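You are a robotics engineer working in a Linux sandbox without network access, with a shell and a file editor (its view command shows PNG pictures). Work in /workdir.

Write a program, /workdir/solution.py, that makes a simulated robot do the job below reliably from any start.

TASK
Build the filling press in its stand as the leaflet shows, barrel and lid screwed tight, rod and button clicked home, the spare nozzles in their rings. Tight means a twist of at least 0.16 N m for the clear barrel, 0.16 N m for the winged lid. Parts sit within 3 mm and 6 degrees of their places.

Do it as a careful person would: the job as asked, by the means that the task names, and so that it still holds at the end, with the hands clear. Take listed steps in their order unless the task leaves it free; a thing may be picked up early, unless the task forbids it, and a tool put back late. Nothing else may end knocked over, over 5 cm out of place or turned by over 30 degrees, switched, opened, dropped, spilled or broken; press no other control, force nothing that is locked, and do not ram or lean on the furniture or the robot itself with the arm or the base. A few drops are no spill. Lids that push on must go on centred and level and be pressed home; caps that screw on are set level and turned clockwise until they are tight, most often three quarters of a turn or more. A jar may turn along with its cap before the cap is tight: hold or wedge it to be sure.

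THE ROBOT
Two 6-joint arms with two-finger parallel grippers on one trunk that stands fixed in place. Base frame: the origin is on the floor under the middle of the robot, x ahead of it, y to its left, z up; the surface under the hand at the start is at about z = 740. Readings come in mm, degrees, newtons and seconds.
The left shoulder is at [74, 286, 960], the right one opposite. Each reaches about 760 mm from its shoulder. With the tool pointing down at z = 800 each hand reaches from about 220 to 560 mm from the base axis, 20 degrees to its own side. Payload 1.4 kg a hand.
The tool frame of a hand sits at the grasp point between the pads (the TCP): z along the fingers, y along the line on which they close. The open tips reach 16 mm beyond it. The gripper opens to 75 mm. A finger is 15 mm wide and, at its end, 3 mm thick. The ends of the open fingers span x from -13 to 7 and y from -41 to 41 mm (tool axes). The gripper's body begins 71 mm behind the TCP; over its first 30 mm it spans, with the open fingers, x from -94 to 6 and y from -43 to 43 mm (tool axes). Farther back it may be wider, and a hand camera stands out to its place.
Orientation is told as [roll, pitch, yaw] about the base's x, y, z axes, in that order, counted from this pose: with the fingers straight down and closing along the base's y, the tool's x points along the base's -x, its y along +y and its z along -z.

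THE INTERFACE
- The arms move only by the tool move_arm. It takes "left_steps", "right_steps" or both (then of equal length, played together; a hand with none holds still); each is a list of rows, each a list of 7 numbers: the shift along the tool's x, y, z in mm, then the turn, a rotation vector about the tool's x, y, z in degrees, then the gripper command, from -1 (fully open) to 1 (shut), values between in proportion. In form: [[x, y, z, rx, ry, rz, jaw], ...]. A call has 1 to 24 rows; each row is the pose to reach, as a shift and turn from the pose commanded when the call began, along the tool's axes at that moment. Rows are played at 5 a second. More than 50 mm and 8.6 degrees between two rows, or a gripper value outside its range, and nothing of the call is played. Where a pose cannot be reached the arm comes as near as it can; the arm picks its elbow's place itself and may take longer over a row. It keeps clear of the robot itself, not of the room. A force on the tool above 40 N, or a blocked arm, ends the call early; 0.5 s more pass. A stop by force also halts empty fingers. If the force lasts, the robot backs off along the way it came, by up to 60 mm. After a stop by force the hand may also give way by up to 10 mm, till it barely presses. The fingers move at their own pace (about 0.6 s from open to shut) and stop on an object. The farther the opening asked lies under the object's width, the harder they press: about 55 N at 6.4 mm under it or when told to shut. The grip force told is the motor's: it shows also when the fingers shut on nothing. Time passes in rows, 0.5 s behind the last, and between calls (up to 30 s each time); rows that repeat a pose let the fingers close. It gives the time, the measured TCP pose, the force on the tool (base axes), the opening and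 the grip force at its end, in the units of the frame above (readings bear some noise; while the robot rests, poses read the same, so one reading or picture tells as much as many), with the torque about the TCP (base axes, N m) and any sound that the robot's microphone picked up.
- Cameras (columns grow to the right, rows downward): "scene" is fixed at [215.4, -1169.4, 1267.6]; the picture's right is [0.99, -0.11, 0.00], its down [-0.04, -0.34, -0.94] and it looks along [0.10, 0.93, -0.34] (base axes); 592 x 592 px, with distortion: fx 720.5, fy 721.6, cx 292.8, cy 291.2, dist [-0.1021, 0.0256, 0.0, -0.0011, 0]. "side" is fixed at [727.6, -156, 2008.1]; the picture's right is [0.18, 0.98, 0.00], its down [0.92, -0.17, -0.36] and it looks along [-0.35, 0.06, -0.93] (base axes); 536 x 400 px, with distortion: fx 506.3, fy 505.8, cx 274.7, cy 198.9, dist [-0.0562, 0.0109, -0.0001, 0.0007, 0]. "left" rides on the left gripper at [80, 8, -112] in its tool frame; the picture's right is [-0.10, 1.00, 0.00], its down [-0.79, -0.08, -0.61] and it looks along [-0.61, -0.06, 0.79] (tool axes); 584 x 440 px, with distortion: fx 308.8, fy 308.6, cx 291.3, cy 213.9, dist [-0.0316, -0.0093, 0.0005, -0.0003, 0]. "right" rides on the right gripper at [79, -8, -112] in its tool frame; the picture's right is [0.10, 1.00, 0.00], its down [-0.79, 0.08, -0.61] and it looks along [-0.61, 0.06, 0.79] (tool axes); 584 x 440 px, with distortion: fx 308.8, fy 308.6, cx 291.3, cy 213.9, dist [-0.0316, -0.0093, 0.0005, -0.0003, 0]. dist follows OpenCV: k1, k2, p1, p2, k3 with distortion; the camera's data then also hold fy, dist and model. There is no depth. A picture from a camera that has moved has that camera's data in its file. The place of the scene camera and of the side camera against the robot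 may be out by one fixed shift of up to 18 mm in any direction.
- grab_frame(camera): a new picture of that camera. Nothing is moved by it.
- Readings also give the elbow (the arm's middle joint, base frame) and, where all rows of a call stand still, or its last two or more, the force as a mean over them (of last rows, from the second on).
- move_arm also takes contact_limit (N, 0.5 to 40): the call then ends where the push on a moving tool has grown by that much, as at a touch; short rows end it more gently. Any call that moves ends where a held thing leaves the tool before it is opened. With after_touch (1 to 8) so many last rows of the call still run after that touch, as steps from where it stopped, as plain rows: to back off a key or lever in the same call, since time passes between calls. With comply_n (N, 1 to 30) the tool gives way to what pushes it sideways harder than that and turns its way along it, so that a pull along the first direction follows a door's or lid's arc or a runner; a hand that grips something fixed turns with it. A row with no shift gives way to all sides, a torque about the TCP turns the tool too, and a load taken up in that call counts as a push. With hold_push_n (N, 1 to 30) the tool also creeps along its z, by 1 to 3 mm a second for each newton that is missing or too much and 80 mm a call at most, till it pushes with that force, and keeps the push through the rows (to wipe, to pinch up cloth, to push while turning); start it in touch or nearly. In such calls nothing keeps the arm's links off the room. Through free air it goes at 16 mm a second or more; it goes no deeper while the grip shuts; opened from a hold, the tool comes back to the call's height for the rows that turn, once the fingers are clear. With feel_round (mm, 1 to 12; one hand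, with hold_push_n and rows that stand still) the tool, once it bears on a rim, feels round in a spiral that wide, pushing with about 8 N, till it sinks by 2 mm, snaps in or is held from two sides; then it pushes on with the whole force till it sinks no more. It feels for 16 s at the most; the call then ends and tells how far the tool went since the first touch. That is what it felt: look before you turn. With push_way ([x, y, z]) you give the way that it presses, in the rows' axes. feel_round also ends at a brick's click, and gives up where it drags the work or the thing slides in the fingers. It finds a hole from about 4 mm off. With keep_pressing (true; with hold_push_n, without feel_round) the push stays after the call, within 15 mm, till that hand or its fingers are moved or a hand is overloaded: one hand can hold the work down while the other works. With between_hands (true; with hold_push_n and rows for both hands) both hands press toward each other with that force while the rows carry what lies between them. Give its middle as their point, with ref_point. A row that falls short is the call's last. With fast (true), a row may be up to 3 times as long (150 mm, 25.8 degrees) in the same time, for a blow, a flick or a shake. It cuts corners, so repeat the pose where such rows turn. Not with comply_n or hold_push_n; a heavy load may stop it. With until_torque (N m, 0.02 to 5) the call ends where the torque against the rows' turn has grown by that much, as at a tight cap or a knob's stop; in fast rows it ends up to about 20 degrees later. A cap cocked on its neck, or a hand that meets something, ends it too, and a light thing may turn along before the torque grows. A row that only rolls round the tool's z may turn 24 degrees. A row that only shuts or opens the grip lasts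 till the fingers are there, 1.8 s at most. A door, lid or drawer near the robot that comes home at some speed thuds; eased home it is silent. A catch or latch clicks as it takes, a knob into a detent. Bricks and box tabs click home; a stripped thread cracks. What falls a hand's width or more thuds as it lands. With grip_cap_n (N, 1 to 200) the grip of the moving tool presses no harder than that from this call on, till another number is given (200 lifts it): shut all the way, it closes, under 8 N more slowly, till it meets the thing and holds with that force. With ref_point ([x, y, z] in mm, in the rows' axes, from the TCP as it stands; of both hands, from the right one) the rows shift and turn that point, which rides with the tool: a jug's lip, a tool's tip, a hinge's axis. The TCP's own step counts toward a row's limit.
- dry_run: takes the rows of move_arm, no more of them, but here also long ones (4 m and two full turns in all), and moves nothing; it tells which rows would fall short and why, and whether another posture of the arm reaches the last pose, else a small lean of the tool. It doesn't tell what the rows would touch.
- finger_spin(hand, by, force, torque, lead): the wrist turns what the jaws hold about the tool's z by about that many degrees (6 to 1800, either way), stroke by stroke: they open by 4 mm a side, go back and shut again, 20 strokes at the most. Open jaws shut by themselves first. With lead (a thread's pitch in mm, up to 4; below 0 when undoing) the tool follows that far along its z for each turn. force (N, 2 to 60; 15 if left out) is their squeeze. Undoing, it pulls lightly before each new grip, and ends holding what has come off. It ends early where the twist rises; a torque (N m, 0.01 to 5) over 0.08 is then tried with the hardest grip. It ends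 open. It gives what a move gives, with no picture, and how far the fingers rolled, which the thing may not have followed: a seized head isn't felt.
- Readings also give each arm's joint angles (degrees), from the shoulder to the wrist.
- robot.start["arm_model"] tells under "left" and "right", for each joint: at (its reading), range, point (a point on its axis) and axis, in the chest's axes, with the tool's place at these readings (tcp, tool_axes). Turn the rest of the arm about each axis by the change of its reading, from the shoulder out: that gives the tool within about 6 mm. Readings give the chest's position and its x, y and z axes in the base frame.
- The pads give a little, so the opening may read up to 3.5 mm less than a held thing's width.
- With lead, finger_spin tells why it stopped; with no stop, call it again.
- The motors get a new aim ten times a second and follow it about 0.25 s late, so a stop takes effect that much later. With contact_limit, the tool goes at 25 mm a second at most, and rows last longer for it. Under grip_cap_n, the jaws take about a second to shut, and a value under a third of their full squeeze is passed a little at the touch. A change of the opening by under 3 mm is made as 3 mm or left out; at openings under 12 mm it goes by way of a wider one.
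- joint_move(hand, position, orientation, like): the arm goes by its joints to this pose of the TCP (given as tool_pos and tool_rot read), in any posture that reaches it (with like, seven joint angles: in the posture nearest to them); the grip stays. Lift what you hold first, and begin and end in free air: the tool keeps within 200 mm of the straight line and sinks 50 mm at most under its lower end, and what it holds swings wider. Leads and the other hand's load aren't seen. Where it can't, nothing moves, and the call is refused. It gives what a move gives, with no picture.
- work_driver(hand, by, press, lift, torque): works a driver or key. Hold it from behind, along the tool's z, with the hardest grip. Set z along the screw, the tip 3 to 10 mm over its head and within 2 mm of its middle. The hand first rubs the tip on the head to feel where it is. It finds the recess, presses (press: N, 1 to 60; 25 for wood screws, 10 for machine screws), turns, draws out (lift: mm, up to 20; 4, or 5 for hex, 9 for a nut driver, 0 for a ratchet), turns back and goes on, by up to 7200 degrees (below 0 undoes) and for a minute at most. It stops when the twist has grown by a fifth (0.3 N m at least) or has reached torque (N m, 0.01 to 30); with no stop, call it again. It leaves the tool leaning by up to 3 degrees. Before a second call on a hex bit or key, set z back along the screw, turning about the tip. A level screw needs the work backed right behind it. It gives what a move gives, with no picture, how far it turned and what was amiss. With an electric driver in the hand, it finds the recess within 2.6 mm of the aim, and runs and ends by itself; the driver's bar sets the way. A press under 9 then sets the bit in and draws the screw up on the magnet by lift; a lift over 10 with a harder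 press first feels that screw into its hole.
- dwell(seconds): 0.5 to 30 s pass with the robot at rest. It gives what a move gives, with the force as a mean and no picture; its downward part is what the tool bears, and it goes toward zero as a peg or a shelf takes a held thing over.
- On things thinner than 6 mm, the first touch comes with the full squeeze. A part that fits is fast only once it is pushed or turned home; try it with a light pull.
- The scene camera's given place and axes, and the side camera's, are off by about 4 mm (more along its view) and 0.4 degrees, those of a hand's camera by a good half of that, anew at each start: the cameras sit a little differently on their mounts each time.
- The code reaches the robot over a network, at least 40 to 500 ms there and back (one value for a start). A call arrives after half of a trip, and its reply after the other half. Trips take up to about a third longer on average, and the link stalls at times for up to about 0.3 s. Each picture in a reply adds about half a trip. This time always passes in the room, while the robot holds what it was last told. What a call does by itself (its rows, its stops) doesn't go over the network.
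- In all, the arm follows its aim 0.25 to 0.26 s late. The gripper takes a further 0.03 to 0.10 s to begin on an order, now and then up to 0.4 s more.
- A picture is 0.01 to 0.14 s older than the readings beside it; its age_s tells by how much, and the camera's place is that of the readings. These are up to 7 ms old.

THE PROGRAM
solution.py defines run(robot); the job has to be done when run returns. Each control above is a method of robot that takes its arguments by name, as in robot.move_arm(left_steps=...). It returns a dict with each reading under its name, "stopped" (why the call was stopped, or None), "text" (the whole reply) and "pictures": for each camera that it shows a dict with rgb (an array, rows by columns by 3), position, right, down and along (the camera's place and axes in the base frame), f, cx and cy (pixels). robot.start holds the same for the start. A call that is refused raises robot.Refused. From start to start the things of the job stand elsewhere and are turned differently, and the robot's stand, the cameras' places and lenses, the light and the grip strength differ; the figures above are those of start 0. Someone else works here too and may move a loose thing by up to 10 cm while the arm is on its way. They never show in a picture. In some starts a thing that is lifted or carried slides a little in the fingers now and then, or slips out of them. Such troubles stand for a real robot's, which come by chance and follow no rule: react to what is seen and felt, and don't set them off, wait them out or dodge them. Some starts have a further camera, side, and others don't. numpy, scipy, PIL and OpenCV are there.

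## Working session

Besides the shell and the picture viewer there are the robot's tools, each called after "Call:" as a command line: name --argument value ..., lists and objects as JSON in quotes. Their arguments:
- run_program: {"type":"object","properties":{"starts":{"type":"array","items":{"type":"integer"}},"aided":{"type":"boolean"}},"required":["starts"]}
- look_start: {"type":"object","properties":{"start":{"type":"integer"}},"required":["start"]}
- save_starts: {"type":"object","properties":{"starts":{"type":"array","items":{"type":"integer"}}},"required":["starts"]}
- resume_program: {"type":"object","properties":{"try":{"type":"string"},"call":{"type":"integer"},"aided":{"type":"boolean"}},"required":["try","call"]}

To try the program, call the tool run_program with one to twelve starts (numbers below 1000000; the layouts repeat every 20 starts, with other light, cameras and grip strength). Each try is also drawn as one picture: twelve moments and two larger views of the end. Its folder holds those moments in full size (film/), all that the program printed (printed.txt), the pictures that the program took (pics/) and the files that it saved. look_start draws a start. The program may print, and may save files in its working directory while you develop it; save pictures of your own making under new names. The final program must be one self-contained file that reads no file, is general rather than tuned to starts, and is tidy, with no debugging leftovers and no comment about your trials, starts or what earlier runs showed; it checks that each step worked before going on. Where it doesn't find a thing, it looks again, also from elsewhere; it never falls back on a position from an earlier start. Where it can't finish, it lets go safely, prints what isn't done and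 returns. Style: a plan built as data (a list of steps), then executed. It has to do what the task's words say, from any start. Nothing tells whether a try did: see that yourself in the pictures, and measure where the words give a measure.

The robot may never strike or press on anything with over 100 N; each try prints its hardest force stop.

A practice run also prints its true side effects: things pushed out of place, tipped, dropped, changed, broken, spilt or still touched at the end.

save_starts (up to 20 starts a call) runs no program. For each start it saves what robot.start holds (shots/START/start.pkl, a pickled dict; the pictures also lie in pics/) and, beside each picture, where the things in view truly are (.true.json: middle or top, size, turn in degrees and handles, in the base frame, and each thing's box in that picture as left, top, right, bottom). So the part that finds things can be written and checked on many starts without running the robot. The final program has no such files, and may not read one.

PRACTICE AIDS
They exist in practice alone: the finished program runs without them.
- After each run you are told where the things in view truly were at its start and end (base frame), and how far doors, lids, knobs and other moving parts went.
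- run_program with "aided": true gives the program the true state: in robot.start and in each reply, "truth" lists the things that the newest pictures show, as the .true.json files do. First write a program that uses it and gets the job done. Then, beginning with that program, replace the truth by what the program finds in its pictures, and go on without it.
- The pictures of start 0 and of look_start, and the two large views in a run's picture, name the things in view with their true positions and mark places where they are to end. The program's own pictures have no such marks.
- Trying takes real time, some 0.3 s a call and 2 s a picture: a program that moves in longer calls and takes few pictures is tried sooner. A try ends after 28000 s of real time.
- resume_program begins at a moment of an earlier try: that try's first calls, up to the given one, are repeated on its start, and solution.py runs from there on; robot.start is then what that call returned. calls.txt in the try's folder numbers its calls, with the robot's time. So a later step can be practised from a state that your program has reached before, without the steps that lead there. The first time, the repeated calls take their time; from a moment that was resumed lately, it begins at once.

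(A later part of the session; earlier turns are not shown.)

```bash
cd /workdir && cat src/j_job.py
```

```text
# ---------------------------------------------------------------- the job

@dataclass
class Seat:
    """A part's place in the stand's frame, and heights counted from that place."""
    x: float
    z: float
    above: float         # where the part is brought to first
    rims: tuple          # where it may catch on its way down
    rests: float         # where it comes to rest, or is let go if it drops
    drops: bool = False  # whether it falls the rest of the way
    cap: bool = False    # whether it goes over what is there, not into it
    turn: float = 0.0    # how far it is turned from its place as it is put on
    ahead: float = 0.0   # how much farther from the hand's camera the hole lies than it seems to
    trial: bool = False  # whether it only goes on to try the thread; it first feels how high the rim is


THREAD, MM_PER_DEGREE = 6.0, 3 / 360
SEATS = {"green nozzle": Seat(RING_XS["green nozzle"], 20, above=38, rims=(), rests=1, drops=True),
         "pink nozzle": Seat(RING_XS["pink nozzle"], 20, above=38, rims=(), rests=1, drops=True),
         "ring": Seat(POCKET_X, 44, above=32, rims=(6,), rests=0),
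         "yellow nozzle": Seat(POCKET_X, 23, above=50, rims=(), rests=17, drops=True),
         "barrel": Seat(POCKET_X, 47, above=38, rims=(12,), rests=THREAD),
         "piston": Seat(POCKET_X, 61, above=106, rims=(86,), rests=77, drops=True),
         "rod": Seat(POCKET_X, 72.7, above=86, rims=(11,), rests=1.5, ahead=3),
         "lid": Seat(POCKET_X, 136, above=56, rims=(33, 23, 11), rests=THREAD, cap=True, turn=3),
         "button": Seat(POCKET_X, 171, above=30, rims=(9.5,), rests=1.5, cap=True)}
LID_TRIAL = replace(SEATS["lid"], above=42, rims=(11,), trial=True)

PLAN = [("set_in", "green nozzle"),
        ("set_in", "pink nozzle"),
        ("set_in", "ring"),
        ("set_in", "yellow nozzle"),
        ("screw_tight", "barrel"),
        ("try_thread", "lid"),
        ("set_in", "piston"),
        ("click_home", "rod"),
        ("screw_tight", "lid"),
        ("click_home", "button")]
TURNING_OVER = [("turn_over", "barrel"), ("screw_tight", "barrel"), ("try_thread", "lid")]

ATTEMPTS = 8
OFFSETS = (0, 2.5, -2.5, 0, 5, -5)  # how far ahead of its hole a part is lowered, try after try
LIGHT_PUSH, FIRM_PUSH = 3.0, 5.0
TURNING_PUSH = 8.0  # keeps the ring flat in its pocket
MOST_DRIFT = 6.0    # how far a part that sinks deep into the barrel may draw it aside
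SEARCHES = ((3, 0.7, 0), (5, 1.2, 1.5), (3, 1.5, 4))  # lean, sideways force and radius of each round of feeling for a hole
CLICK_PUSHES = (6, 10, 14, 17, 20, 24)
RISING_TWIST, TIGHT_TWIST = 0.3, 0.5  # as the joints show them, with 0.1 to 0.25 of friction
STALL = 0.35                          # how much twist beyond tight, summed over readings in a row, makes sure of it
LAST_TURN = 70.0                      # how far before the thread's end the firm grip takes over
THREAD_TURN, THREAD_DOUBT = 735.0, 40.0  # how far a tight part is turned back till it comes free
TRIAL_TURNS = (30, -15)               # a thread that has taken lets go only after it has been turned in and out again


class Job(Scene):
    """Takes the parts and fits them."""

    def __init__(self, robot):
        super().__init__(robot)
        self.to_do, self.offsets = list(PLAN), None

    @property
    def holder(self):
        return next((arm for arm in self.arms.values() if arm.load), None)

    # ------------------------------------------------------------ taking and putting down

    def allowed(self, grasp):
        if clearance(stack([grasp.tool]), hand_balls(grasp.opening), TRUNK, floor=0)[0] > 50:
            return True
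        self.make_way(grasp.arm)
        return grasp.arm.may_descend(grasp.tool, grasp.rise, grasp.opening)

    def choose_carry(self, thing, goal):
        """A grasp, if there is any, and the site to carry the part to."""
        for _ in range(4):
            grasp, destination = self.space.next_carry(thing, goal)
            if not grasp:
                break
            if self.allowed(grasp):
                return grasp, destination
            self.space.failures.append(grasp)
        return next(filter(self.allowed, self.space.loose_grasps(thing)[:100]), None), None

    def reach_over(self, grasp):
        """Brings the open hand above the grasp and takes a picture. The grasp counts as failed till the fingers hold the part."""
        self.space.failures.append(grasp)
        grasp.arm.opening = grasp.opening
        return self.look_at_close(grasp.arm, grasp.tool.shifted(Z * grasp.rise))

    def close_on(self, thing, pose, grasp):
        arm, tool = grasp.arm, pose * grasp.pose
        tool = tool.shifted(Z * max(pose(thing.shape.corners)[:, 2].min() + 1.5 - tool(FINGER_ENDS)[:, 2].min(), 0))
        for up, tolerance in ((grasp.rise, 6), (20, 3), (0, 1.3)):
            if up < grasp.rise or length((arm.tool.pos - tool.pos)[:2]) > tolerance:
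                arm.settle_at(tool.shifted(Z * up), tolerance)
                if length(arm.tool.pos - tool.pos - Z * up) > tolerance + 4:
                    log("  off", up, tool.step_to(arm.tool), arm.exerted(arm.tool.pos)[:3], arm.aim - arm.q)
                    raise Trouble(f"the fingers did not get round the {thing.name}")
        before = tool.step_to(arm.tool)[:3] #DEV
        arm.grip(thing.force)
        log("  grip", before, tool.step_to(arm.tool)[:3], arm.width)
        held = arm.tool.inverse * pose
        held = held.shifted(-Y * held(Z * grasp.pose(GRIP_POINT)[2])[1])
        arm.load, thing.pose = Load(thing, grasp.hold, held, held), None
        if not arm.holding:
            raise Trouble(f"the fingers missed the {thing.name}")
        self.space.failures.pop()

    def take(self, thing, goal):
        """Picks the part up and gives the site to carry it to: the goal, a place for a new grasp, or None for any free spot."""
        for _ in range(8):
            grasp, destination = self.choose_carry(thing, goal)
            if not grasp:
                self.drag(thing)
                continue
            log("take", thing.name, grasp.arm.side, "tilt", round(bearing([abs(grasp.pose.axis[2]), grasp.pose.rot[2, 0] * -1])), grasp.hold.fingertips, grasp.hold.from_below, thing.pose.pos,
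                "to goal" if destination is goal else destination and ("relay", destination.pose.pos, upright(destination.pose)))
            thing.pose = grasp.site.pose
            pose = self.measure_loose(thing, self.reach_over(grasp))
            if not pose or length((pose.pos - grasp.site.pose.pos)[:2]) > 7:
                self.space.failures.pop()
            elif grasp.arm.reaches(pose * grasp.pose):
                self.close_on(thing, pose, grasp)
                grasp.arm.move_to(grasp.arm.tool.shifted((pose.axis if upright(pose) else Z) * grasp.site.rise))
                self.measure_load(grasp.arm, grasp.arm.look())
                return destination
        raise Trouble(f"the {thing.name} is never where it was seen")

    def measure_loose(self, thing, view):
        """The pose of a loose part as the view shows it; if it doesn't, the part is looked for and None is given."""
        pose = self.measure(thing, view, FAINT_MATCH if thing.confirmed else GOOD_MATCH)
        thing.confirmed = False
        if not pose:
            self.locate(thing, thing.pose.pos)
        return pose

    def drag(self, thing):
        """Draws a part that the fingers cannot get round to a better place, with the shut fingertips resting on it."""
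        choice = self.space.best_drag(thing)
        if not choice:
            raise Trouble(f"the {thing.name} lies where no hand can get at it")
        (arm, tool, shift), planned = choice, thing.pose
        log("drag", thing.name, arm.side, tool.pos, round(angle_between(tool.axis, -Z)), shift)
        arm.opening = 0.0
        pose = self.measure_loose(thing, self.look_at_close(arm, tool.shifted(Z * 35)))
        if pose:
            tool = tool.shifted(pose.pos - planned.pos)
            arm.settle_at(tool.shifted(Z * 8), 2)
            arm.move_to(tool.shifted(-Z * 8), pace=3)
            start = arm.loaded_tool()
            arm.play([arm.pressing_aim(start.shifted(shift * k), start(FINGERTIP) + shift * k, -Z * FIRM_PUSH) for k in np.linspace(0, 1, 20)])
            log("  dragged", tool.step_to(start)[:3], start.step_to(arm.loaded_tool())[:3], SPY.tr(thing.name))
            arm.move_to(arm.tool.shifted(Z * 35))
            thing.pose = thing.pose.shifted(shift)
            self.locate(thing, thing.pose.pos)

    def let_go(self, arm, site):
        load = arm.load
        load.thing.pose, arm.load = arm.tool * load.pose, None
        arm.open_to(site.opening(load.hold))
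        arm.move_to(arm.tool.shifted(Z * max(site.rise, load.hold.rise)))

    def put_down(self, arm, site=None):
        """Sets the load on the table, at the site if the hand can get there."""
        thing = arm.load.thing
        if not site or np.isinf(self.space.placing(arm, site)[1]):
            sites = [] if arm.load.hold.loose else self.space.waysides(thing)
            site = min(sites, key=lambda s: self.space.placing(arm, s)[1], default=None)
            if not site or np.isinf(self.space.placing(arm, site)[1]):
                return self.let_down(arm)
        self.measure_load(arm, self.look_at_close(arm, self.space.placing(arm, site)[0].shifted(Z * 30)))
        tool = nearest_placing(arm, site)
        arm.move_to(tool.shifted(Z * 6))
        arm.move_to(tool.shifted(-Z * 2), pace=4)
        log("  put down", tool.step_to(arm.tool))
        self.let_go(arm, site)
        thing.pose = settled(thing, thing.pose)

    def let_down(self, arm):
        """Lets the load go just over the table, and looks how it has come to rest."""
        thing, tool = arm.load.thing, self.space.letting_down(arm)
        if not tool:
            raise Trouble(f"there is no place to put the {thing.name} down")
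        log("  let down", tool.pos, round(angle_between(tool.axis, -Z)), "lean", round(angle_between((tool * arm.load.pose).axis, Z)))
        self.travel(arm, tool.shifted(Z * 30))
        arm.settle_at(tool, 2)
        self.let_go(arm, Site(tool))
        self.locate(thing, thing.pose.pos)

    def reverse(self, thing):
        """Puts the held part down and from now on takes its other end for the top."""
        thing.top_known = True
        self.put_down(self.holder)
        thing.pose = end_for_end(thing.shape, thing.pose)

    def fetch(self, thing, goal):
        """Ends with the part in a hand, in a grasp that suits the goal."""
        for _ in range(6):
            destination = goal if self.holder else self.take(thing, goal)
            if destination is goal and self.suits(self.holder, goal):
                return self.holder
            self.put_down(self.holder, destination if destination is not goal else None)
        raise Trouble(f"no grasp on the {thing.name} suits its seat")

    def suits(self, arm, goal):
        load = arm.load
        fingertips = load.pose.inverse(FINGER_ENDS)[:, 2].min()
        too_low = load.thing.stands_well and fingertips < load.hold.fingertips - 3
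        return not too_low and not load.hold.loose and np.isfinite(self.space.placing(arm, goal)[1])

    # ------------------------------------------------------------ bringing a part into its hole

    def site(self, thing, seat, height, rise):
        touching = [self.stand] + [other for other, place in self.seated.items() if place.pos[0] == seat.x]
        return Site(self.stand.pose * Pose([seat.x, 0, seat.z + height]), rise, tuple(touching), play=20 if seat.rests == THREAD else 12,
                    lean_effort=3 if thing.shape is BARREL else 1.5, turn_step=60 if thing.shape is RING else 15)

    def entry(self, thing, seat):
        """The site at which the hand is lowest while it brings the part."""
        site = self.site(thing, seat, seat.rests, seat.above - seat.rests)
        if seat is SEATS["lid"]:  # the thread is two turns long, so the wings end as they begin: best along the stand
            return replace(site, askew_effort=14)
        return replace(site, swing=TRIAL_TURNS) if seat.trial else site

    def note_seated(self, thing, height):
        """Notes that the part is in its hole, so far above its seat."""
        seat, pose = SEATS[thing.name], thing.pose or self.holder.tool * self.holder.load.pose
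        self.seated[thing] = self.brought[thing] = Pose([seat.x, 0, seat.z + height], turn_z(pose.yaw - self.stand.pose.yaw))
        thing.pose = thing.pose and self.stand.pose * self.seated[thing]

    def height(self, thing):
        return self.seated[thing].pos[2] - SEATS[thing.name].z

    def insert(self, thing, seat):
        """Brings the part into its hole, where the hand still holds it, and gives the height that it gets down to."""
        for _ in OFFSETS:
            site = self.entry(thing, seat)
            arm = self.fetch(thing, site)
            tool = self.space.placing(arm, site)[0].shifted(Z * site.rise)
            view = self.look_at_close(arm, tool) if length(tool.step_to(arm.tool)) > 8 else arm.look()
            self.measure_load(arm, view)
            place = self.measure_stand(view) * Pose([seat.x, 0, seat.z])
            if not self.suits(arm, self.entry(thing, seat)):
                continue
            tool = nearest_placing(arm, replace(site, pose=place * Pose(rot=turn_z(seat.turn))))
            ahead = np.cross(tool.rot[:, 1], Z) * (seat.ahead + next(self.offsets))
            height = self.lower(arm, seat, place, tool.shifted(ahead))
            if height is not None:
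                return height
            arm.play([arm.q])
            arm.move_to(tool.shifted(Z * seat.above))
        raise Trouble(f"the {thing.name} does not go into its hole")

    def lower(self, arm, seat, place, tool):
        """Lowers the load past each rim; tool is the pose that has it seated. Gives the height it gets to, or None if it sticks."""
        def height():
            return (place.inverse * arm.loaded_tool() * arm.load.pose).pos[2]

        def touch(pose, rim):
            arm.settle_at(pose.shifted(Z * (rim + 5)))
            report(arm, place, "over")
            arm.move_to(pose.shifted(Z * (rim - 5)), pace=3)
            report(arm, place, "touch")

        arm.settle_at(tool.shifted(Z * (seat.above - 6)), 1.5)
        if seat.trial:
            beside = tool.shifted(np.cross(tool.rot[:, 1], Z) * 10)
            touch(beside, seat.rims[0])
            tool, place = (pose.shifted(Z * (height() - seat.rims[0])) for pose in (tool, place))
            arm.move_to(beside.shifted(Z * (seat.rims[0] + 12)))

        def gets_below(level):
            """Feels for the hole for as long as the load stands above this height."""
            for search in SEARCHES:
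                if height() > level:
                    self.feel(arm, tool.shifted(Z * (height() - 2)), place(Z * (height() - 2)), seat, *search)
                    report(arm, place, "rocked")
< truncated lines 280-305 >
...at hooks its lowest edge behind the rim."""
        angles = np.arange(0, 541, 30)
        push = np.clip(MOST_DRIFT / arm.drift(tool, point), LIGHT_PUSH / 2, LIGHT_PUSH) if seat.drops else LIGHT_PUSH
        aims = []
        for angle, share in zip(angles, np.minimum(1, np.minimum(angles, angles[-1] - angles) / 90)):
            way = turn_z(angle + (90 if seat.cap else -90))[:, 0] * share
            rocked = tool.turned_about(point, rotation(turn_z(angle)[:, 0] * lean * share)).shifted(way * radius)
            aims.append(arm.pressing_aim(rocked, point, way * drag - Z * push * min(1, (angle + 30) / 90)))
        arm.play(aims)

    def push(self, arm, *forces):
        """Presses the load straight down where it is, with one force after the other."""
        part = arm.loaded_tool() * arm.load.pose
        tool = arm.loaded_tool().turned_about(part.pos, turn_onto(part.axis, Z))
        arm.press([arm.pressing_aim(tool, part.pos, -Z * force) for force in np.repeat(forces, 2)])

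    # ------------------------------------------------------------ parts that are in their holes

    def take_seated(self, thing, turn, firm=True):
        """Grips a part that is in its hole, so that as much as can be of this clockwise turn is in reach."""
        for _ in range(6):
            site = replace(self.site(thing, SEATS[thing.name], 0, 40), pose=thing.pose)
            grasp = self.space.best_stroke(thing, site, turn, firm)
            if not grasp:
                break
            log("  stroke", grasp.arm.side, round(angle_between(grasp.pose.axis, -Z)), grasp.hold.fingertips)
            view = self.reach_over(grasp)
            pose = thing.shape is LID and not self.lean and self.measure(thing, view, GOOD_MATCH, turn=45)
            if pose:
                self.note_seated(thing, self.height(thing) + wrap(pose.yaw - site.pose.yaw) * MM_PER_DEGREE)
            else:
                stand = self.measure_stand(view, may_lean=SEATS[thing.name].rests == THREAD)
                pose = stand * self.seated[thing]
            pose = Pose(pose.pos, turn_z(pose.yaw))
            if abs(wrap(pose.yaw - site.pose.yaw)) > 8:
                self.space.failures.pop()
            elif grasp.arm.reaches(pose * grasp.pose):
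                self.close_on(thing, stand * self.place(thing) if self.lean else pose, grasp)
                if self.lean:
                    self.set_upright(grasp.arm, stand)
                return grasp.arm
        raise Trouble(f"no hand can get at the {thing.name}")

    def set_upright(self, arm, stand):
        """Lifts a leaning press by the held part, turns its ring in line with the pocket and lowers it again."""
        load, ring, seat = arm.load, self.things["ring"], SEATS["ring"]
        place = stand * Pose([seat.x, 0, seat.z])
        arm.settle_at((stand * self.seated[load.thing] * load.pose.inverse).shifted(Z * (seat.above - 6)), 2)
        view = arm.look()
        self.measure_load(arm, view)
        hanging = arm.tool * load.pose * self.seated[load.thing].inverse * self.seated[ring]
        fit = search_shape(RING, [hanging * Pose(rot=turn_z(angle)) for angle in range(0, 60, 4)], view, (1.5, 1.5, 1, 0.5, 0.5, 3))
        log("  hanging", round(fit.match, 2), fit.count, hanging.step_to(fit.pose), SPY.tr("ring"), view=view, items=[(RING, fit.pose)])
        hanging = fit.pose if fit.match > 0.5 else hanging
        turn = (hanging.yaw - place.yaw + 10) % 60 - 10
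        held = arm.tool.inverse * hanging
        arm.load = replace(load, pose=held)
        try:
            self.lower(arm, seat, place, Pose(place.pos, turn_z(hanging.yaw - turn)) * held.inverse)
        finally:
            arm.load, self.lean = load, None

    def straighten(self):
        """Sets a leaning press upright; turning it then shows that the pocket holds the ring."""
        if self.holder:
            self.put_down(self.holder)
        thing = next(self.things[name] for name in ("lid", "barrel") if self.things[name] in self.seated)
        height = self.height(thing)
        self.tighten(self.take_seated(thing, 75), warily=True)
        self.release(thing)
        self.note_seated(thing, self.height(thing) if height > 0 else 0.0)

    def release(self, thing):
        arm, seat = self.holder, SEATS[thing.name]
        if not seat.drops:
            arm.play([arm.q])
        self.let_go(arm, self.site(thing, seat, 0, 29 if thing.shape is PISTON else 40))
        self.note_seated(thing, self.height(thing))
        return arm

    def thread_poses(self, arm, start, angles):
        axis = (start * arm.load.pose).pos
        return [start.turned_about(axis, turn_z(-angle)).shifted(-Z * angle * MM_PER_DEGREE) for angle in angles]

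    def room_to_turn(self, arm, way):
        """How far the arm can turn its seated load: clockwise if way is 1, anticlockwise if it is -1."""
        thing, tools = arm.load.thing, self.thread_poses(arm, arm.loaded_tool(), way * np.arange(5, 211, 5))
        efforts = self.space.efforts(arm, thing, arm.load.hold, stack(tools), self.site(thing, SEATS[thing.name], 0, 40), spare=False)
        return 5.0 * np.cumprod(np.isfinite(efforts)).sum()

    def turn(self, arm, start, first, last, push):
        """Turns the load from one clockwise angle to another, counted from the start, and gives the twist that it then exerts."""
        thing, axis = arm.load.thing, (start * arm.load.pose).pos
        angles = np.linspace(first, last, 4 + int(abs(last - first) / 6))[1:]
        if thing in self.seated:
            self.seated[thing] = self.seated[thing].moved([0, 0, (first - last) * MM_PER_DEGREE, 0, 0, first - last])
        arm.press([arm.pressing_aim(tool, axis, -Z * push) for tool in self.thread_poses(arm, start, angles)])
        return -arm.exerted(axis, -Z * push)[5]

    def turns_left(self, thing):
        return self.height(thing) / MM_PER_DEGREE

    def tighten(self, arm, warily):
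        """Turns the seated load clockwise as far as the arm can, and tells whether it stalled."""
        thing, start, room = arm.load.thing, arm.loaded_tool(), self.room_to_turn(arm, 1)
        angle = twist = excess = 0.0
        all_ = [] #DEV
        while excess < STALL and angle < room:
            running = 0 if warily else self.turns_left(thing) - LAST_TURN
            if running < 1 and arm.load.hold.effort > 1 and angle > 0:
                break
            step = 1.5 if excess else 3 if twist > RISING_TWIST and running < 1 else np.clip(running, 6, 45)
            last = min(angle + step, room)
            twist = self.turn(arm, start, angle, last, TURNING_PUSH)
            angle, excess = last, max(excess + twist - TIGHT_TWIST, 0)
            all_.append(twist) #DEV
        log("  turned", round(angle), "left", round(self.turns_left(thing)), np.array(all_))
        return excess >= STALL

    def lift_off(self, arm, angles):
        """Turns the load through the angles, which free it from its thread, and lifts it; the rest must stay behind."""
        self.seated.pop(arm.load.thing, None)
        for _ in range(3):
            start = arm.loaded_tool()
            for first, last in zip((0, *angles), angles):
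                self.turn(arm, start, first, last, LIGHT_PUSH / 2)
            free = arm.loaded_tool()
            arm.move_to(free.shifted(Z * 35), pace=6)
            if not self.press_moved(arm.look(), [Pose(Z * 35)]):
                return
            arm.settle_at(free.shifted(Z * 10))
            arm.move_to(free, pace=3)
            self.feel(arm, free, (free * arm.load.pose).pos, SEATS["ring"], *SEARCHES[0])
            angles = TRIAL_TURNS
        raise Trouble(f"the {arm.load.thing.name} does not come off")

    def shown_seated(self, thing, view):
        expected = self.measure_stand(view, without=thing) * self.seated[thing]
        fit = search_shape(thing.shape, [expected], view, (1, 1, 1, 1, 1, 10), blockers=self.blockers(thing, expected))
        log("  check", thing.name, round(fit.match, 2), fit.count, expected.step_to(fit.pose), view=view, items=[(thing.shape, fit.pose)])
        return fit.match > 0.5 and fit.count > 25 and length(fit.pose.pos - expected.pos) < 4 and angle_between(fit.pose.axis, Z) < 6

    def check(self, thing, arm):
        """Makes sure that the part is in its hole, if need be from other sides."""
        if self.shown_seated(thing, arm.look()):
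            return
        for view in best_views(thing.pose.pos, self.overview, 3):
            if any(self.shown_seated(thing, v) for v in self.look_from([(view.side, self.calibration.tool(view.side, view.q))])):
                return
        seat, expected = self.seated.pop(thing), thing.pose
        self.locate(thing, expected.pos)
        if length(thing.pose.pos - expected.pos) > 5 or angle_between(thing.pose.axis, Z) > 6:
            raise Trouble(f"the {thing.name} was not in its seat")
        self.seated[thing], thing.pose = seat, expected

    # ------------------------------------------------------------ the steps of the plan

    def bring(self, thing):
        if thing not in self.seated:
            seat = SEATS[thing.name]
            self.insert(thing, seat)
            self.note_seated(thing, 0.0 if seat.drops else seat.rests)

    def set_in(self, thing):
        self.bring(thing)
        self.check(thing, self.release(thing) if self.holder else min(self.arms.values(), key=lambda arm: arm.parked))

    def try_thread(self, lid):
        """The barrel's ends look alike, but the lid's thread takes on only one: on the other the lid sinks right down."""
        barrel = self.things["barrel"]
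        if not barrel.top_known:
            takes = self.insert(lid, LID_TRIAL) > THREAD / 2
            log("  thread takes", takes, SPY.tr("barrel"))
            self.lift_off(self.holder, TRIAL_TURNS)
            barrel.top_known = True
            if not takes:
                self.to_do[1:1] = TURNING_OVER
        if self.holder:
            self.put_down(self.holder)

    def turn_over(self, thing):
        """Unscrews the part and reverses it."""
        thing.top_known = False
        while thing in self.seated:
            to_go = THREAD_TURN - self.turns_left(thing)
            arm = self.take_seated(thing, -to_go - THREAD_DOUBT)
            room = self.room_to_turn(arm, -1)
            if to_go + THREAD_DOUBT <= room or to_go <= THREAD_DOUBT + 1:
                self.lift_off(arm, (-min(to_go + THREAD_DOUBT, room),))
            else:
                self.turn(arm, arm.loaded_tool(), 0, -min(room, to_go - THREAD_DOUBT), TURNING_PUSH)
                log("  undo", room, "of", to_go)
                self.release(thing)
        if self.holder:
            self.reverse(thing)

    def screw_tight(self, thing):
        """A stall before the thread's end may be the arm's own; it counts only if it comes again in a new grasp."""
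        self.bring(thing)
        doubtful = False
        for _ in range(30):
            to_go = self.turns_left(thing)
            if to_go < -360:
                break
            arm = self.holder or self.take_seated(thing, max(to_go, 0) + 45, doubtful or to_go < LAST_TURN + 10)
            stalled = self.tighten(arm, doubtful)
            self.release(thing)
            left = self.turns_left(thing)
            if stalled and (left < 3 or doubtful and to_go - left < 46):
                self.note_seated(thing, 0.0)
                return self.check(thing, arm)
            doubtful = stalled
        raise Trouble(f"the {thing.name} does not get tight")

    def click_home(self, thing):
        arm = next((arm for arm in self.arms.values() if arm.clicked), None)
        if not arm or thing not in self.seated:
            self.bring(thing)
            arm = self.holder or self.take_seated(thing, 15)
            self.press_home(arm)
            self.release(thing)
        self.note_seated(thing, 0.0)
        self.check(thing, arm)

    def press_home(self, arm):
        thing = arm.load.thing
        for force in CLICK_PUSHES:
            if not arm.clicked:
                self.push(arm, force, force, LIGHT_PUSH)
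                report(arm, self.stand.pose * self.seated[thing], f"{force} N")
        if not arm.clicked:
            del self.seated[thing]
            arm.play([arm.q])
            arm.move_to(arm.tool.shifted(Z * (SEATS[thing.name].above - 40)))
            if thing.mixed_up and thing.shape is ROD:  # only one of its ends clicks
                self.reverse(thing)
            raise Trouble(f"the {thing.name} does not click")

    def recover(self):
        """Gets the hands into free air, and finds a part again that got away."""
        lost = None
        for arm in self.arms.values():
            if arm.parked and not arm.load:
                arm.take_aim()
                continue
            arm.play([arm.q] * 2)
            if arm.load and arm.load.thing in self.seated:
                self.release(arm.load.thing)
            elif arm.load and not arm.holding:
                lost, arm.load.thing.pose, arm.load = arm.load.thing, arm.tool * arm.load.pose, None
            if not arm.load:
                arm.open_to(arm.width + 12)
            tools = [arm.tool.shifted(Z * up) for up in (50, 30, 15, 0)]
            arm.move_to(next(filter(arm.reaches, tools), arm.tool))
            arm.take_aim()
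        if lost:
            self.locate(lost, lost.pose.pos)
        if self.lean:
            self.straighten()

    def carry_out(self, action, name):
        self.offsets = itertools.cycle(OFFSETS)
        for arm in self.arms.values():
            arm.heard = ""
        for attempt in range(ATTEMPTS):
            try:
                if attempt:
                    self.recover()
                return getattr(self, action)(self.things[name])
            except (Trouble, self.robot.Refused) as trouble:
                print(f"{name}: {trouble}")
                log("TROUBLE", trouble)
        raise Trouble(f"the {name} could not be fitted")

    def work(self):
        while self.to_do:
            log("=====", *self.to_do[0])
            self.carry_out(*self.to_do[0])
            log("truth", SPY.tr(self.to_do[0][1]))
            self.to_do.pop(0)

    def stand_clear(self):
        if self.holder and self.holder.load.thing in self.seated:
            self.release(self.holder.load.thing)
        elif self.holder:
            self.put_down(self.holder)
        for arm in self.arms.values():
            self.park(arm)


def run(robot):
    job = Job(robot)
    try:
        job.survey()
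        job.work()
        print("The filling press is built.")
    except Exception as trouble:  # whatever went wrong, the hands must let go and draw back
        log(traceback.format_exc())
        print(f"Stopped: {trouble}. Not done: {', '.join(' '.join(step).replace('_', ' ') for step in job.to_do)}.")
    try:
        job.stand_clear()
    except Exception as trouble:
        log(traceback.format_exc())
        print(f"The hands could not be drawn back: {trouble}.")
```

```bash
cd /workdir && sed -n 276,308p src/j_job.py; cat src/i_scene.py
```

```text
            for search in SEARCHES:
                if height() > level:
                    self.feel(arm, tool.shifted(Z * (height() - 2)), place(Z * (height() - 2)), seat, *search)
                    report(arm, place, "rocked")
            return height() < level

        for rim, below in zip(seat.rims, (*seat.rims[1:], seat.rests)):
            level = rim - min(3.5, (rim - below) / 2)
            if height() > level:
                touch(tool, rim)
            if height() > rim + 6 or not gets_below(level):
                return None
        if seat.rims:
            tool = tool.shifted(np.clip(arm.loaded_tool().pos - tool.pos, -2, 2) * [1, 1, 0])
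        if seat.drops:
            arm.settle_at(tool.shifted(Z * min(seat.rests + 12, height())))
            arm.move_to(tool.shifted(Z * seat.rests), pace=4)
        else:
            self.push(arm, LIGHT_PUSH)
            if height() > seat.rests + 4.5 and gets_below(seat.rests + 4.5):
                self.push(arm, LIGHT_PUSH)
        report(arm, place, "down")
        if seat.trial and height() > seat.rests / 2:
            self.feel(arm, arm.loaded_tool(), place(Z * height()), seat, 2, 0, 0)
            self.push(arm, FIRM_PUSH)
            report(arm, place, "shaken down")
        return height() if height() < seat.rests + 4.5 else None

    def feel(self, arm, tool, point, seat, lean, drag, radius):
        """Rocks the load round under a light push, drawing it the way that hooks its lowest edge behind the rim."""
        angles = np.arange(0, 541, 30)
        push = np.clip(MOST_DRIFT / arm.drift(tool, point), LIGHT_PUSH / 2, LIGHT_PUSH) if seat.drops else LIGHT_PUSH
        aims = []
# ---------------------------------------------------------------- looking at the table

# Poses of the left hand for looking over the table (x, y, z, heading, tilt, roll); the right hand's are their mirror images.
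SURVEY = [(310, 240, 990, 0, 0, 0), (400, 240, 980, -10, 12, 0), (470, 210, 960, -10, 30, 20), (400, 290, 950, -45, 30, 0),
          (280, 320, 980, -85, 0, 0), (280, 120, 980, -100, 10, 0), (320, 50, 970, 0, 8, 0), (420, 40, 960, -10, 20, -30),
          (470, 20, 960, -5, 40, 25), (370, 60, 1000, 25, 28, 0), (280, 140, 970, 60, 5, 0), (360, 200, 1080, -15, 45, -35)]
TABLE_MIDDLE = np.array([400, 35, TABLE])
GOOD_MATCH, FAINT_MATCH = 0.55, 0.38  # a faint match counts only where other views bear it out
# How the press stands, in the stand's frame, when one side of its ring has climbed onto the pocket's rim.
LEANS = [Pose().turned_about(np.array([POCKET_X, 0, POCKET_FLOOR]), rotation(axis * 8.5)).shifted(Z * 4 + np.cross(Z, axis) * 2)
         for axis in (turn_z(angle)[:, 0] for angle in range(0, 360, 15))]


class Scene:
    """The arms, and what their cameras have shown of the things on the table."""

    def __init__(self, robot):
        self.robot, self.things, self.calibration = robot, kit(), Calibration(robot.start)
        self.arms = {side: Arm(robot, side, self.calibration) for side in SIDES}
        self.space = Space(self.things, self.arms)
        self.stand, self.overview, self.brightness = self.things["stand"], [], 0.0
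        self.seated, self.brought = {}, {}  # in the stand's frame: the parts that are in their holes, and that were let go there
        self.lean = None                    # and how the press is moved if it leans

    def park(self, arm):
        if not arm.parked:
            arm.play(route(arm, PARKED[arm.side], self.space.obstacles(arm)), pace=45)

    def make_way(self, arm):
        for other in self.arms.values():
            if other is not arm:
                self.park(other)

    def travel(self, arm, tool):
        self.make_way(arm)
        arm.play(route(arm, arm.reading_for(tool), self.space.obstacles(arm)))

    def look_at_close(self, arm, tool):
        """A picture from the pose in which fine work is to begin."""
        self.travel(arm, tool)
        arm.take_aim()
        return arm.look()

    def look_from(self, places):
        """A picture from each pair of side and tool pose that is in reach and clear of the things."""
        views = []
        for side, tool in places:
            arm = self.arms[side]
            tools = [tool.shifted(Z * up) for up in (0, 30, 60)]
            gaps = clearance(stack(tools), hand_balls(OPEN, arm.load), self.space.obstacles(arm))
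            tool = next((tool for tool, gap in zip(tools, gaps) if gap > 30 and arm.reaches(tool)), None)
            if tool:
                arm.opening = arm.opening if arm.load else OPEN
                with contextlib.suppress(NoWay):
                    self.travel(arm, tool)
                    views.append(arm.look())
        return views

    def survey(self):
        """Photographs the table, works out where the arms truly are and finds all the things."""
        for arm in self.arms.values():
            arm.aim = PARKED[arm.side]
            arm.take_aim()
        views = self.overview = self.look_from([
            (side, Pose([x, TABLE_MIDDLE[1] + s * y, z], tool_axes(s * heading, tilt) @ turn_z(s * roll)))
            for side, s in SIDES.items() for x, y, z, heading, tilt, roll in SURVEY])
        log("survey", len(views), survey=views)
        points = self.calibration.adjust_to_pictures(views)
        points = views[0].camera.inverse(points)
        self.brightness = table_brightness(TABLE_MIDDLE, 120, views)
        marks, things = {}, list(self.things.values())
        for group, lifts in ((things[:4], range(-6, 3)), (things[4:], (-1, 0, 1))):
            marks.update(self.find_landmarks(group, views, lifts))
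            self.calibration.adjust_to_landmarks()
            self.calibration.update(views)
            for thing, mark in marks.items():
                thing.pose = mark.pose
            self.space.leaflets = leaning_sheets(views[0].camera(points))
        for thing in things:
            if not thing.pose:
                self.locate(thing, TABLE_MIDDLE)
        self.space.note_table()
        for view in views:
            view.forget_picture()

    def find_landmarks(self, things, views, lifts):
        edge_map, marks = EdgeMap(views), {}
        for thing in things:
            seen = self.find(thing, views, edge_map, lifts, 0.65)
            if seen and thing.shape is not ROD:
                marks[thing] = self.calibration.add_landmark(thing.shape, thing.pose, seen, best_views(seen.pos, views))
        return marks

    def blockers(self, thing, pose):
        """The things that may hide parts of this one; what has been fitted is looked at through the barrel."""
        own = (thing, *self.seated) if thing is self.stand else (thing,)
        others = [t for t in self.things.values() if t.pose and t not in own and not (t.shape.clear and thing in self.brought)]
        return [(t.shape, t.pose) for t in others if length(t.pose.pos - pose.pos) < 260]

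    def outer_shape(self, thing, without=None):
        """The stand is seen together with the parts that are in it."""
        if thing is not self.stand:
            return thing.shape
        return Group([(STAND, Pose())] + [(t.shape, self.place(t)) for t in self.seated if t.pose and t is not without])

    def place(self, thing):
        """Where a seated part is in the stand's frame."""
        seat = self.seated[thing]
        return self.lean * seat if self.lean and seat.pos[0] == POCKET_X else seat

    def on_free_table(self, thing, poses):
        """Those of the poses at which no other thing is known to be."""
        others = [t for t in self.things.values() if t.pose and t is not thing and t not in self.seated]
        taken = self.space.leaflets + [hull for t in others for hull in self.space.room(t)]
        return [pose for pose in poses if all(hull.distance(pose(thing.shape.centre) * [1, 1, 0] + Z * TABLE) > 3 for hull in taken)]

    def poses_by_edges(self, thing, edge_map, lifts):
        count = 4 if thing.shape.radius > 80 else 25
        poses = [pose for lean in thing.leans for pose in edge_map.candidates(thing.shape, rest_poses(thing, lean), count, lifts)]
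        return self.on_free_table(thing, poses)

    def poses_by_colour(self, thing, views):
        spots = self.on_free_table(thing, [Pose(spot - thing.shape.centre) for spot in coloured_spots(thing.colour, views)])
        return [best_rest_pose(thing, lean, spot(thing.shape.centre), views) for spot in spots[:3] for lean in thing.leans]

    def perches(self, thing):
        """Poses off the table in which the thing may be: the rod in the block, and any part about its seat."""
        feet, block = [], self.things["block"].pose
        if thing.shape is ROD and block:
            feet += [block * Pose(ROD_HOLE * [end, 1, 1]) for end in (1, -1)]
        if thing in self.brought:
            feet += [self.stand.pose * self.brought[thing].shifted(Z * up) for up in (0, 6, 12)]
        leans = [np.eye(3)] + [rotation(turn_z(a)[:, 0] * 6) for a in range(0, 360, 45)]
        return [foot * Pose(Z * 14, lean) * Pose(-Z * 14) for foot in feet for lean in leans]

    def agreement(self, thing, pose, views, lean_leeway):
        """How well the views show the thing at about this pose, and the pose that fits them best."""
        shape, near, blockers = self.outer_shape(thing), best_views(pose(thing.shape.centre), views, 8), self.blockers(thing, pose)
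        over_floor = not thing.colour and table_brightness(pose(shape.centre), 35, near) < 0.33 * self.brightness
        if len(near) < 2 or over_floor or not has_colour(thing, pose, near, blockers):
            return 0.0, pose
        leeway = (4, 4, 3, lean_leeway, lean_leeway, 4)
        fit = fit_shape(shape, pose, near, leeway, blockers=blockers)
        if thing.colour and fit.match < 0.7:  # it may have caught on the wrong edges
            shifts = np.concatenate([grid(9, 1.5) + Z * up for up in range(-4, 5, 2)])
            scores = sum(shift_scores(shape, fit.pose, view, shifts, blockers, most=60) for view in near)
            again = fit_shape(shape, fit.pose.shifted(shifts[scores.argmax()]), near, leeway, blockers=blockers)
            fit = again if again.match > fit.match else fit
        if fit.match < 0.4:
            return fit.match, fit.pose
        singles = [fit_shape(shape, fit.pose, [view], (1, 1, 1, 0.2, 0.2, 1), blockers=blockers, reach=3) for view in near]
        return sum(f.match * f.count for f in singles) / max(sum(f.count for f in singles), 1), fit.pose

    def rate(self, thing, pose, views, lifts=None):
        """How likely the thing is to rest at about this pose, the pose that it seems to have, and the one that it then has.

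        Without lifts, the layers of the edge map at which the table may seem to be, the pose is not on the table.
        """
        match, seen = self.agreement(thing, pose, views, 0.3 if lifts else 3)
        middle, pose = seen(thing.shape.centre), settled(thing, seen) if lifts else seen
        if lifts and match and thing.shape is ROD:  # lying, it mirrors the table, so that its outline is faint
            match = match - 0.15 if upright(seen) else 0.2 + match / 4 + 0.6 * lone_streak(seen, views)
        if lifts:
            lift = middle[2] - pose(thing.shape.centre)[2]
            match -= 0.04 * max(min(lifts) * EdgeMap.LAYER - lift - 2, lift - max(lifts) * EdgeMap.LAYER - 2, 0)
            match -= 0.04 * (abs(angle_between(seen.axis, Z) - thing.leans[0]) > 5)
        if self.space.known_table:
            match -= max(self.space.known_table.distance(middle * [1, 1, 0] + Z * 600), 0) / 1500
        return match + 0.08 * thing.shape.clear, seen, pose

    def find(self, thing, views, edge_map, lifts, least):
        """Notes where the thing rests, if the views show it well enough, and gives the pose that it seems to have in them."""
        trials = [(least, None, None)] + [self.rate(thing, pose, views) for pose in self.perches(thing)]
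        trials += [self.rate(thing, pose, views, lifts) for pose in self.poses_by_edges(thing, edge_map, lifts)]
        n_ = len(trials) #DEV
        if thing.colour and thing.shape.radius < 80 and all(match < 0.8 for match, _, _ in trials):
            trials += [self.rate(thing, pose, views, lifts) for pose in self.poses_by_colour(thing, views)]
        _, seen, pose = max(trials, key=lambda trial: trial[0])
        if seen:
            thing.note_found(pose)
        log("  find", thing.name, *[np.sort([t[0] for t in part])[::-1][:3] for part in (trials[1:n_], trials[n_:]) if part], seen and (thing.pose(thing.shape.centre), round(angle_between(seen.axis, Z))), SPY.tr(thing.name), seen and 'lift %.0f' % (seen(thing.shape.centre) - thing.pose(thing.shape.centre))[2])
        return seen

    def locate(self, thing, point):
        """Looks for a thing that is not where it was: first round that point, then over the whole table."""
        for chosen, least in ((best_views(point * [1, 1, 0] + Z * TABLE, self.overview, 6), 0.68), (self.overview, 0.52)):
            views = self.look_from([(v.side, self.calibration.tool(v.side, v.q)) for v in self.overview if v in chosen])
            log("  locate", thing.name, len(views), survey=views)
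            if self.find(thing, views, EdgeMap(views), (-1, 0, 1), least):
                self.space.note_table()
                return
        raise Trouble(f"the {thing.name} is nowhere to be seen")

    # ------------------------------------------------------------ measuring from close by

    def measure(self, thing, view, least, without=None, turn=6):
        """The pose of a thing at rest as this view shows it, or None if it isn't about where it was."""
        shape, middle = self.outer_shape(thing, without), thing.pose(thing.shape.centre)
        blockers = self.blockers(thing, thing.pose) + ([(without.shape, without.pose)] if without else [])

        def search(pose, leeway, most_turn):
            step = 200 / thing.shape.radius if thing.period or abs(pose.axis[2]) < 0.9 else 360
            turns = np.arange(-(most_turn // step), most_turn // step + 1) * step
            poses = [pose.turned_about(middle, turn_z(angle)) for angle in turns]
            return search_shape(shape, poses, view, (*leeway, 0.2, 0.2, 3), blockers=blockers)

        fit = search(thing.pose, (3, 3, 1.8), turn)
        first = fit #DEV
        if fit.match < 0.7:
            wider = search(search(thing.pose, (6, 6, 4), turn + 12).pose, (3, 3, 1.8), 0)
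            fit = wider if wider.match > fit.match + 0.04 else fit
        log("  measure", thing.name, round(fit.match, 2), fit.count, thing.pose.step_to(fit.pose), round(first.match, 2), view=view, items=[(shape, fit.pose)])
        if fit.match < least or fit.count < 40:
            return None
        thing.pose = thing.pose.moved(thing.pose.step_to(fit.pose) * [1, 1, 0, 0, 0, 1])
        return fit.pose

    def shows_stand(self, view):
        return len(shown_edges(STAND, self.stand.pose, view)) > 250

    def glance_at_stand(self, view):
        """A view of the stand from the nearest pose that shows it well; the hand then goes back to where it was."""
        arm, trial = self.arms[view.side], copy.copy(view)
        aim, tool, obstacles = arm.aim, arm.tool, self.space.obstacles(arm)
        ahead = np.cross(tool.rot[:, 1], Z)
        for dip, back in sorted(itertools.product((0, 10, 20, 30), (0, 40, 80, 120, 160)), key=lambda pair: pair[0] + pair[1] / 4):
            pose = tool.moved(np.r_[Z * 15 - ahead * back, tool.rot[:, 1] * dip])
            trial.move_to(pose * self.calibration.mount(arm.side))
            if (arm.reaches(pose) and len(shown_edges(STAND, self.stand.pose, trial)) > 400
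                    and clearance(stack([pose]), hand_balls(arm.width, arm.load), obstacles)[0] > 12):
                self.travel(arm, pose)
                view = arm.look()
                arm.play(route(arm, aim, obstacles))
                log("  glance", dip, back)
                break
        return view

    def press_moved(self, view, moves, without=None):
        """How the press is moved in the stand's frame, if the view shows it better after one of these moves than in its pocket."""
        press = Group([(t.shape, seat) for t, seat in self.seated.items() if seat.pos[0] == POCKET_X and t is not without])
        rest = Group([(STAND, Pose())] + [(t.shape, seat) for t, seat in self.seated.items() if seat.pos[0] != POCKET_X])
        stand = search_shape(rest, [self.stand.pose], view, (3, 3, 1.8, 0.2, 0.2, 3), blockers=self.blockers(self.stand, self.stand.pose)).pose
        stayed, moved = (search_shape(press, [stand * move for move in choice], view, (1, 1, 1, 0.7, 0.7, 0.5), blockers=[(STAND, stand)])
                         for choice in ([Pose()], moves))
        log("  moved?", round(stayed.match, 2), stayed.count, round(moved.match, 2), moved.count, view=view, items=[(press, moved.pose)]) if moved.match > stayed.match - 0.03 else None
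        return stand.inverse * moved.pose if moved.match > max(0.55, stayed.match + 0.05) else None

    def measure_stand(self, view, without=None, may_lean=False):
        """The stand's pose as this view shows it. Where that shows too little, a second view tells how far off it is."""
        whole = view if self.shows_stand(view) else self.glance_at_stand(view)
        self.lean = self.press_moved(whole, LEANS, without) if self.things["barrel"] in self.seated else None
        if self.lean and not may_lean:
            raise Trouble("the press leans in its pocket")
        pose = self.measure(self.stand, whole, FAINT_MATCH if self.stand.confirmed else 0.5, without, turn=0)
        self.stand.confirmed = False
        if not pose:
            self.locate(self.stand, self.stand.pose.pos)
        for thing, seat in self.seated.items():
            thing.pose = thing.pose and self.stand.pose * seat
        if not pose:
            raise Trouble("the stand was not seen where it had been")
        if whole is view:
            return pose
        shape = self.outer_shape(self.stand, without)
        sight = turn_onto(Z, pose([POCKET_X, 0, 120]) - view.camera.pos)
        fit = search_shape(shape, [pose], view, (1.2, 1.2, 0.1, 0.01, 0.01, 0.01), sight, self.blockers(self.stand, pose))
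        log("  refined", round(fit.match, 2), fit.count, pose.step_to(fit.pose)[:3], view=view, items=[(shape, fit.pose)])
        return fit.pose if fit.match > 0.65 and fit.count > 80 else pose

    def measure_load(self, arm, view):
        """Finds the part between the fingers, where it may have slid or turned."""
        load, tool = arm.load, arm.tool
        if not arm.holding:
            raise Trouble(f"the {load.thing.name} is not in the fingers as it should be")
        if load.hold.loose:
            return
        shape, gripped, leeway = load.thing.shape, tool * load.gripped, (1.5, 1, 1.5, 0.5, 2, 1)
        fit = first = search_shape(shape, [gripped], view, leeway, tool.rot)
        slid = search_shape(shape, [gripped.shifted(-Z * far) for far in range(0, 16, 3)], view, (0.6, *leeway[1:]), tool.rot)
        log("   slid?", round(slid.match, 2), round(first.match, 2), gripped.step_to(slid.pose)) if length(slid.pose.pos - first.pose.pos) > 2 else None
        if slid.match > fit.match + 0.05:
            fit = slid
        if fit.match < 0.68:
            turned = [gripped.turned_about(tool(GRIP_POINT), rotation(tool.rot[:, 1] * turn)) for turn in range(-30, 31, 3)]
            wider = search_shape(shape, turned, view, (5, 1, 5, 1, 3, 1.5), tool.rot)
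            log("   wider", round(wider.match, 2), round(fit.match, 2), load.pose.step_to(tool.inverse * wider.pose))
            fit = wider if wider.match > max(fit.match + 0.12, 0.6) else fit
        log("  in hand", round(fit.match, 2), fit.count, load.gripped.step_to(tool.inverse * fit.pose), view=view, items=[(shape, fit.pose)])
        if fit.match > 0.4:
            load.pose = tool.inverse * fit.pose
            load.gripped = load.gripped if fit is first else load.pose
```

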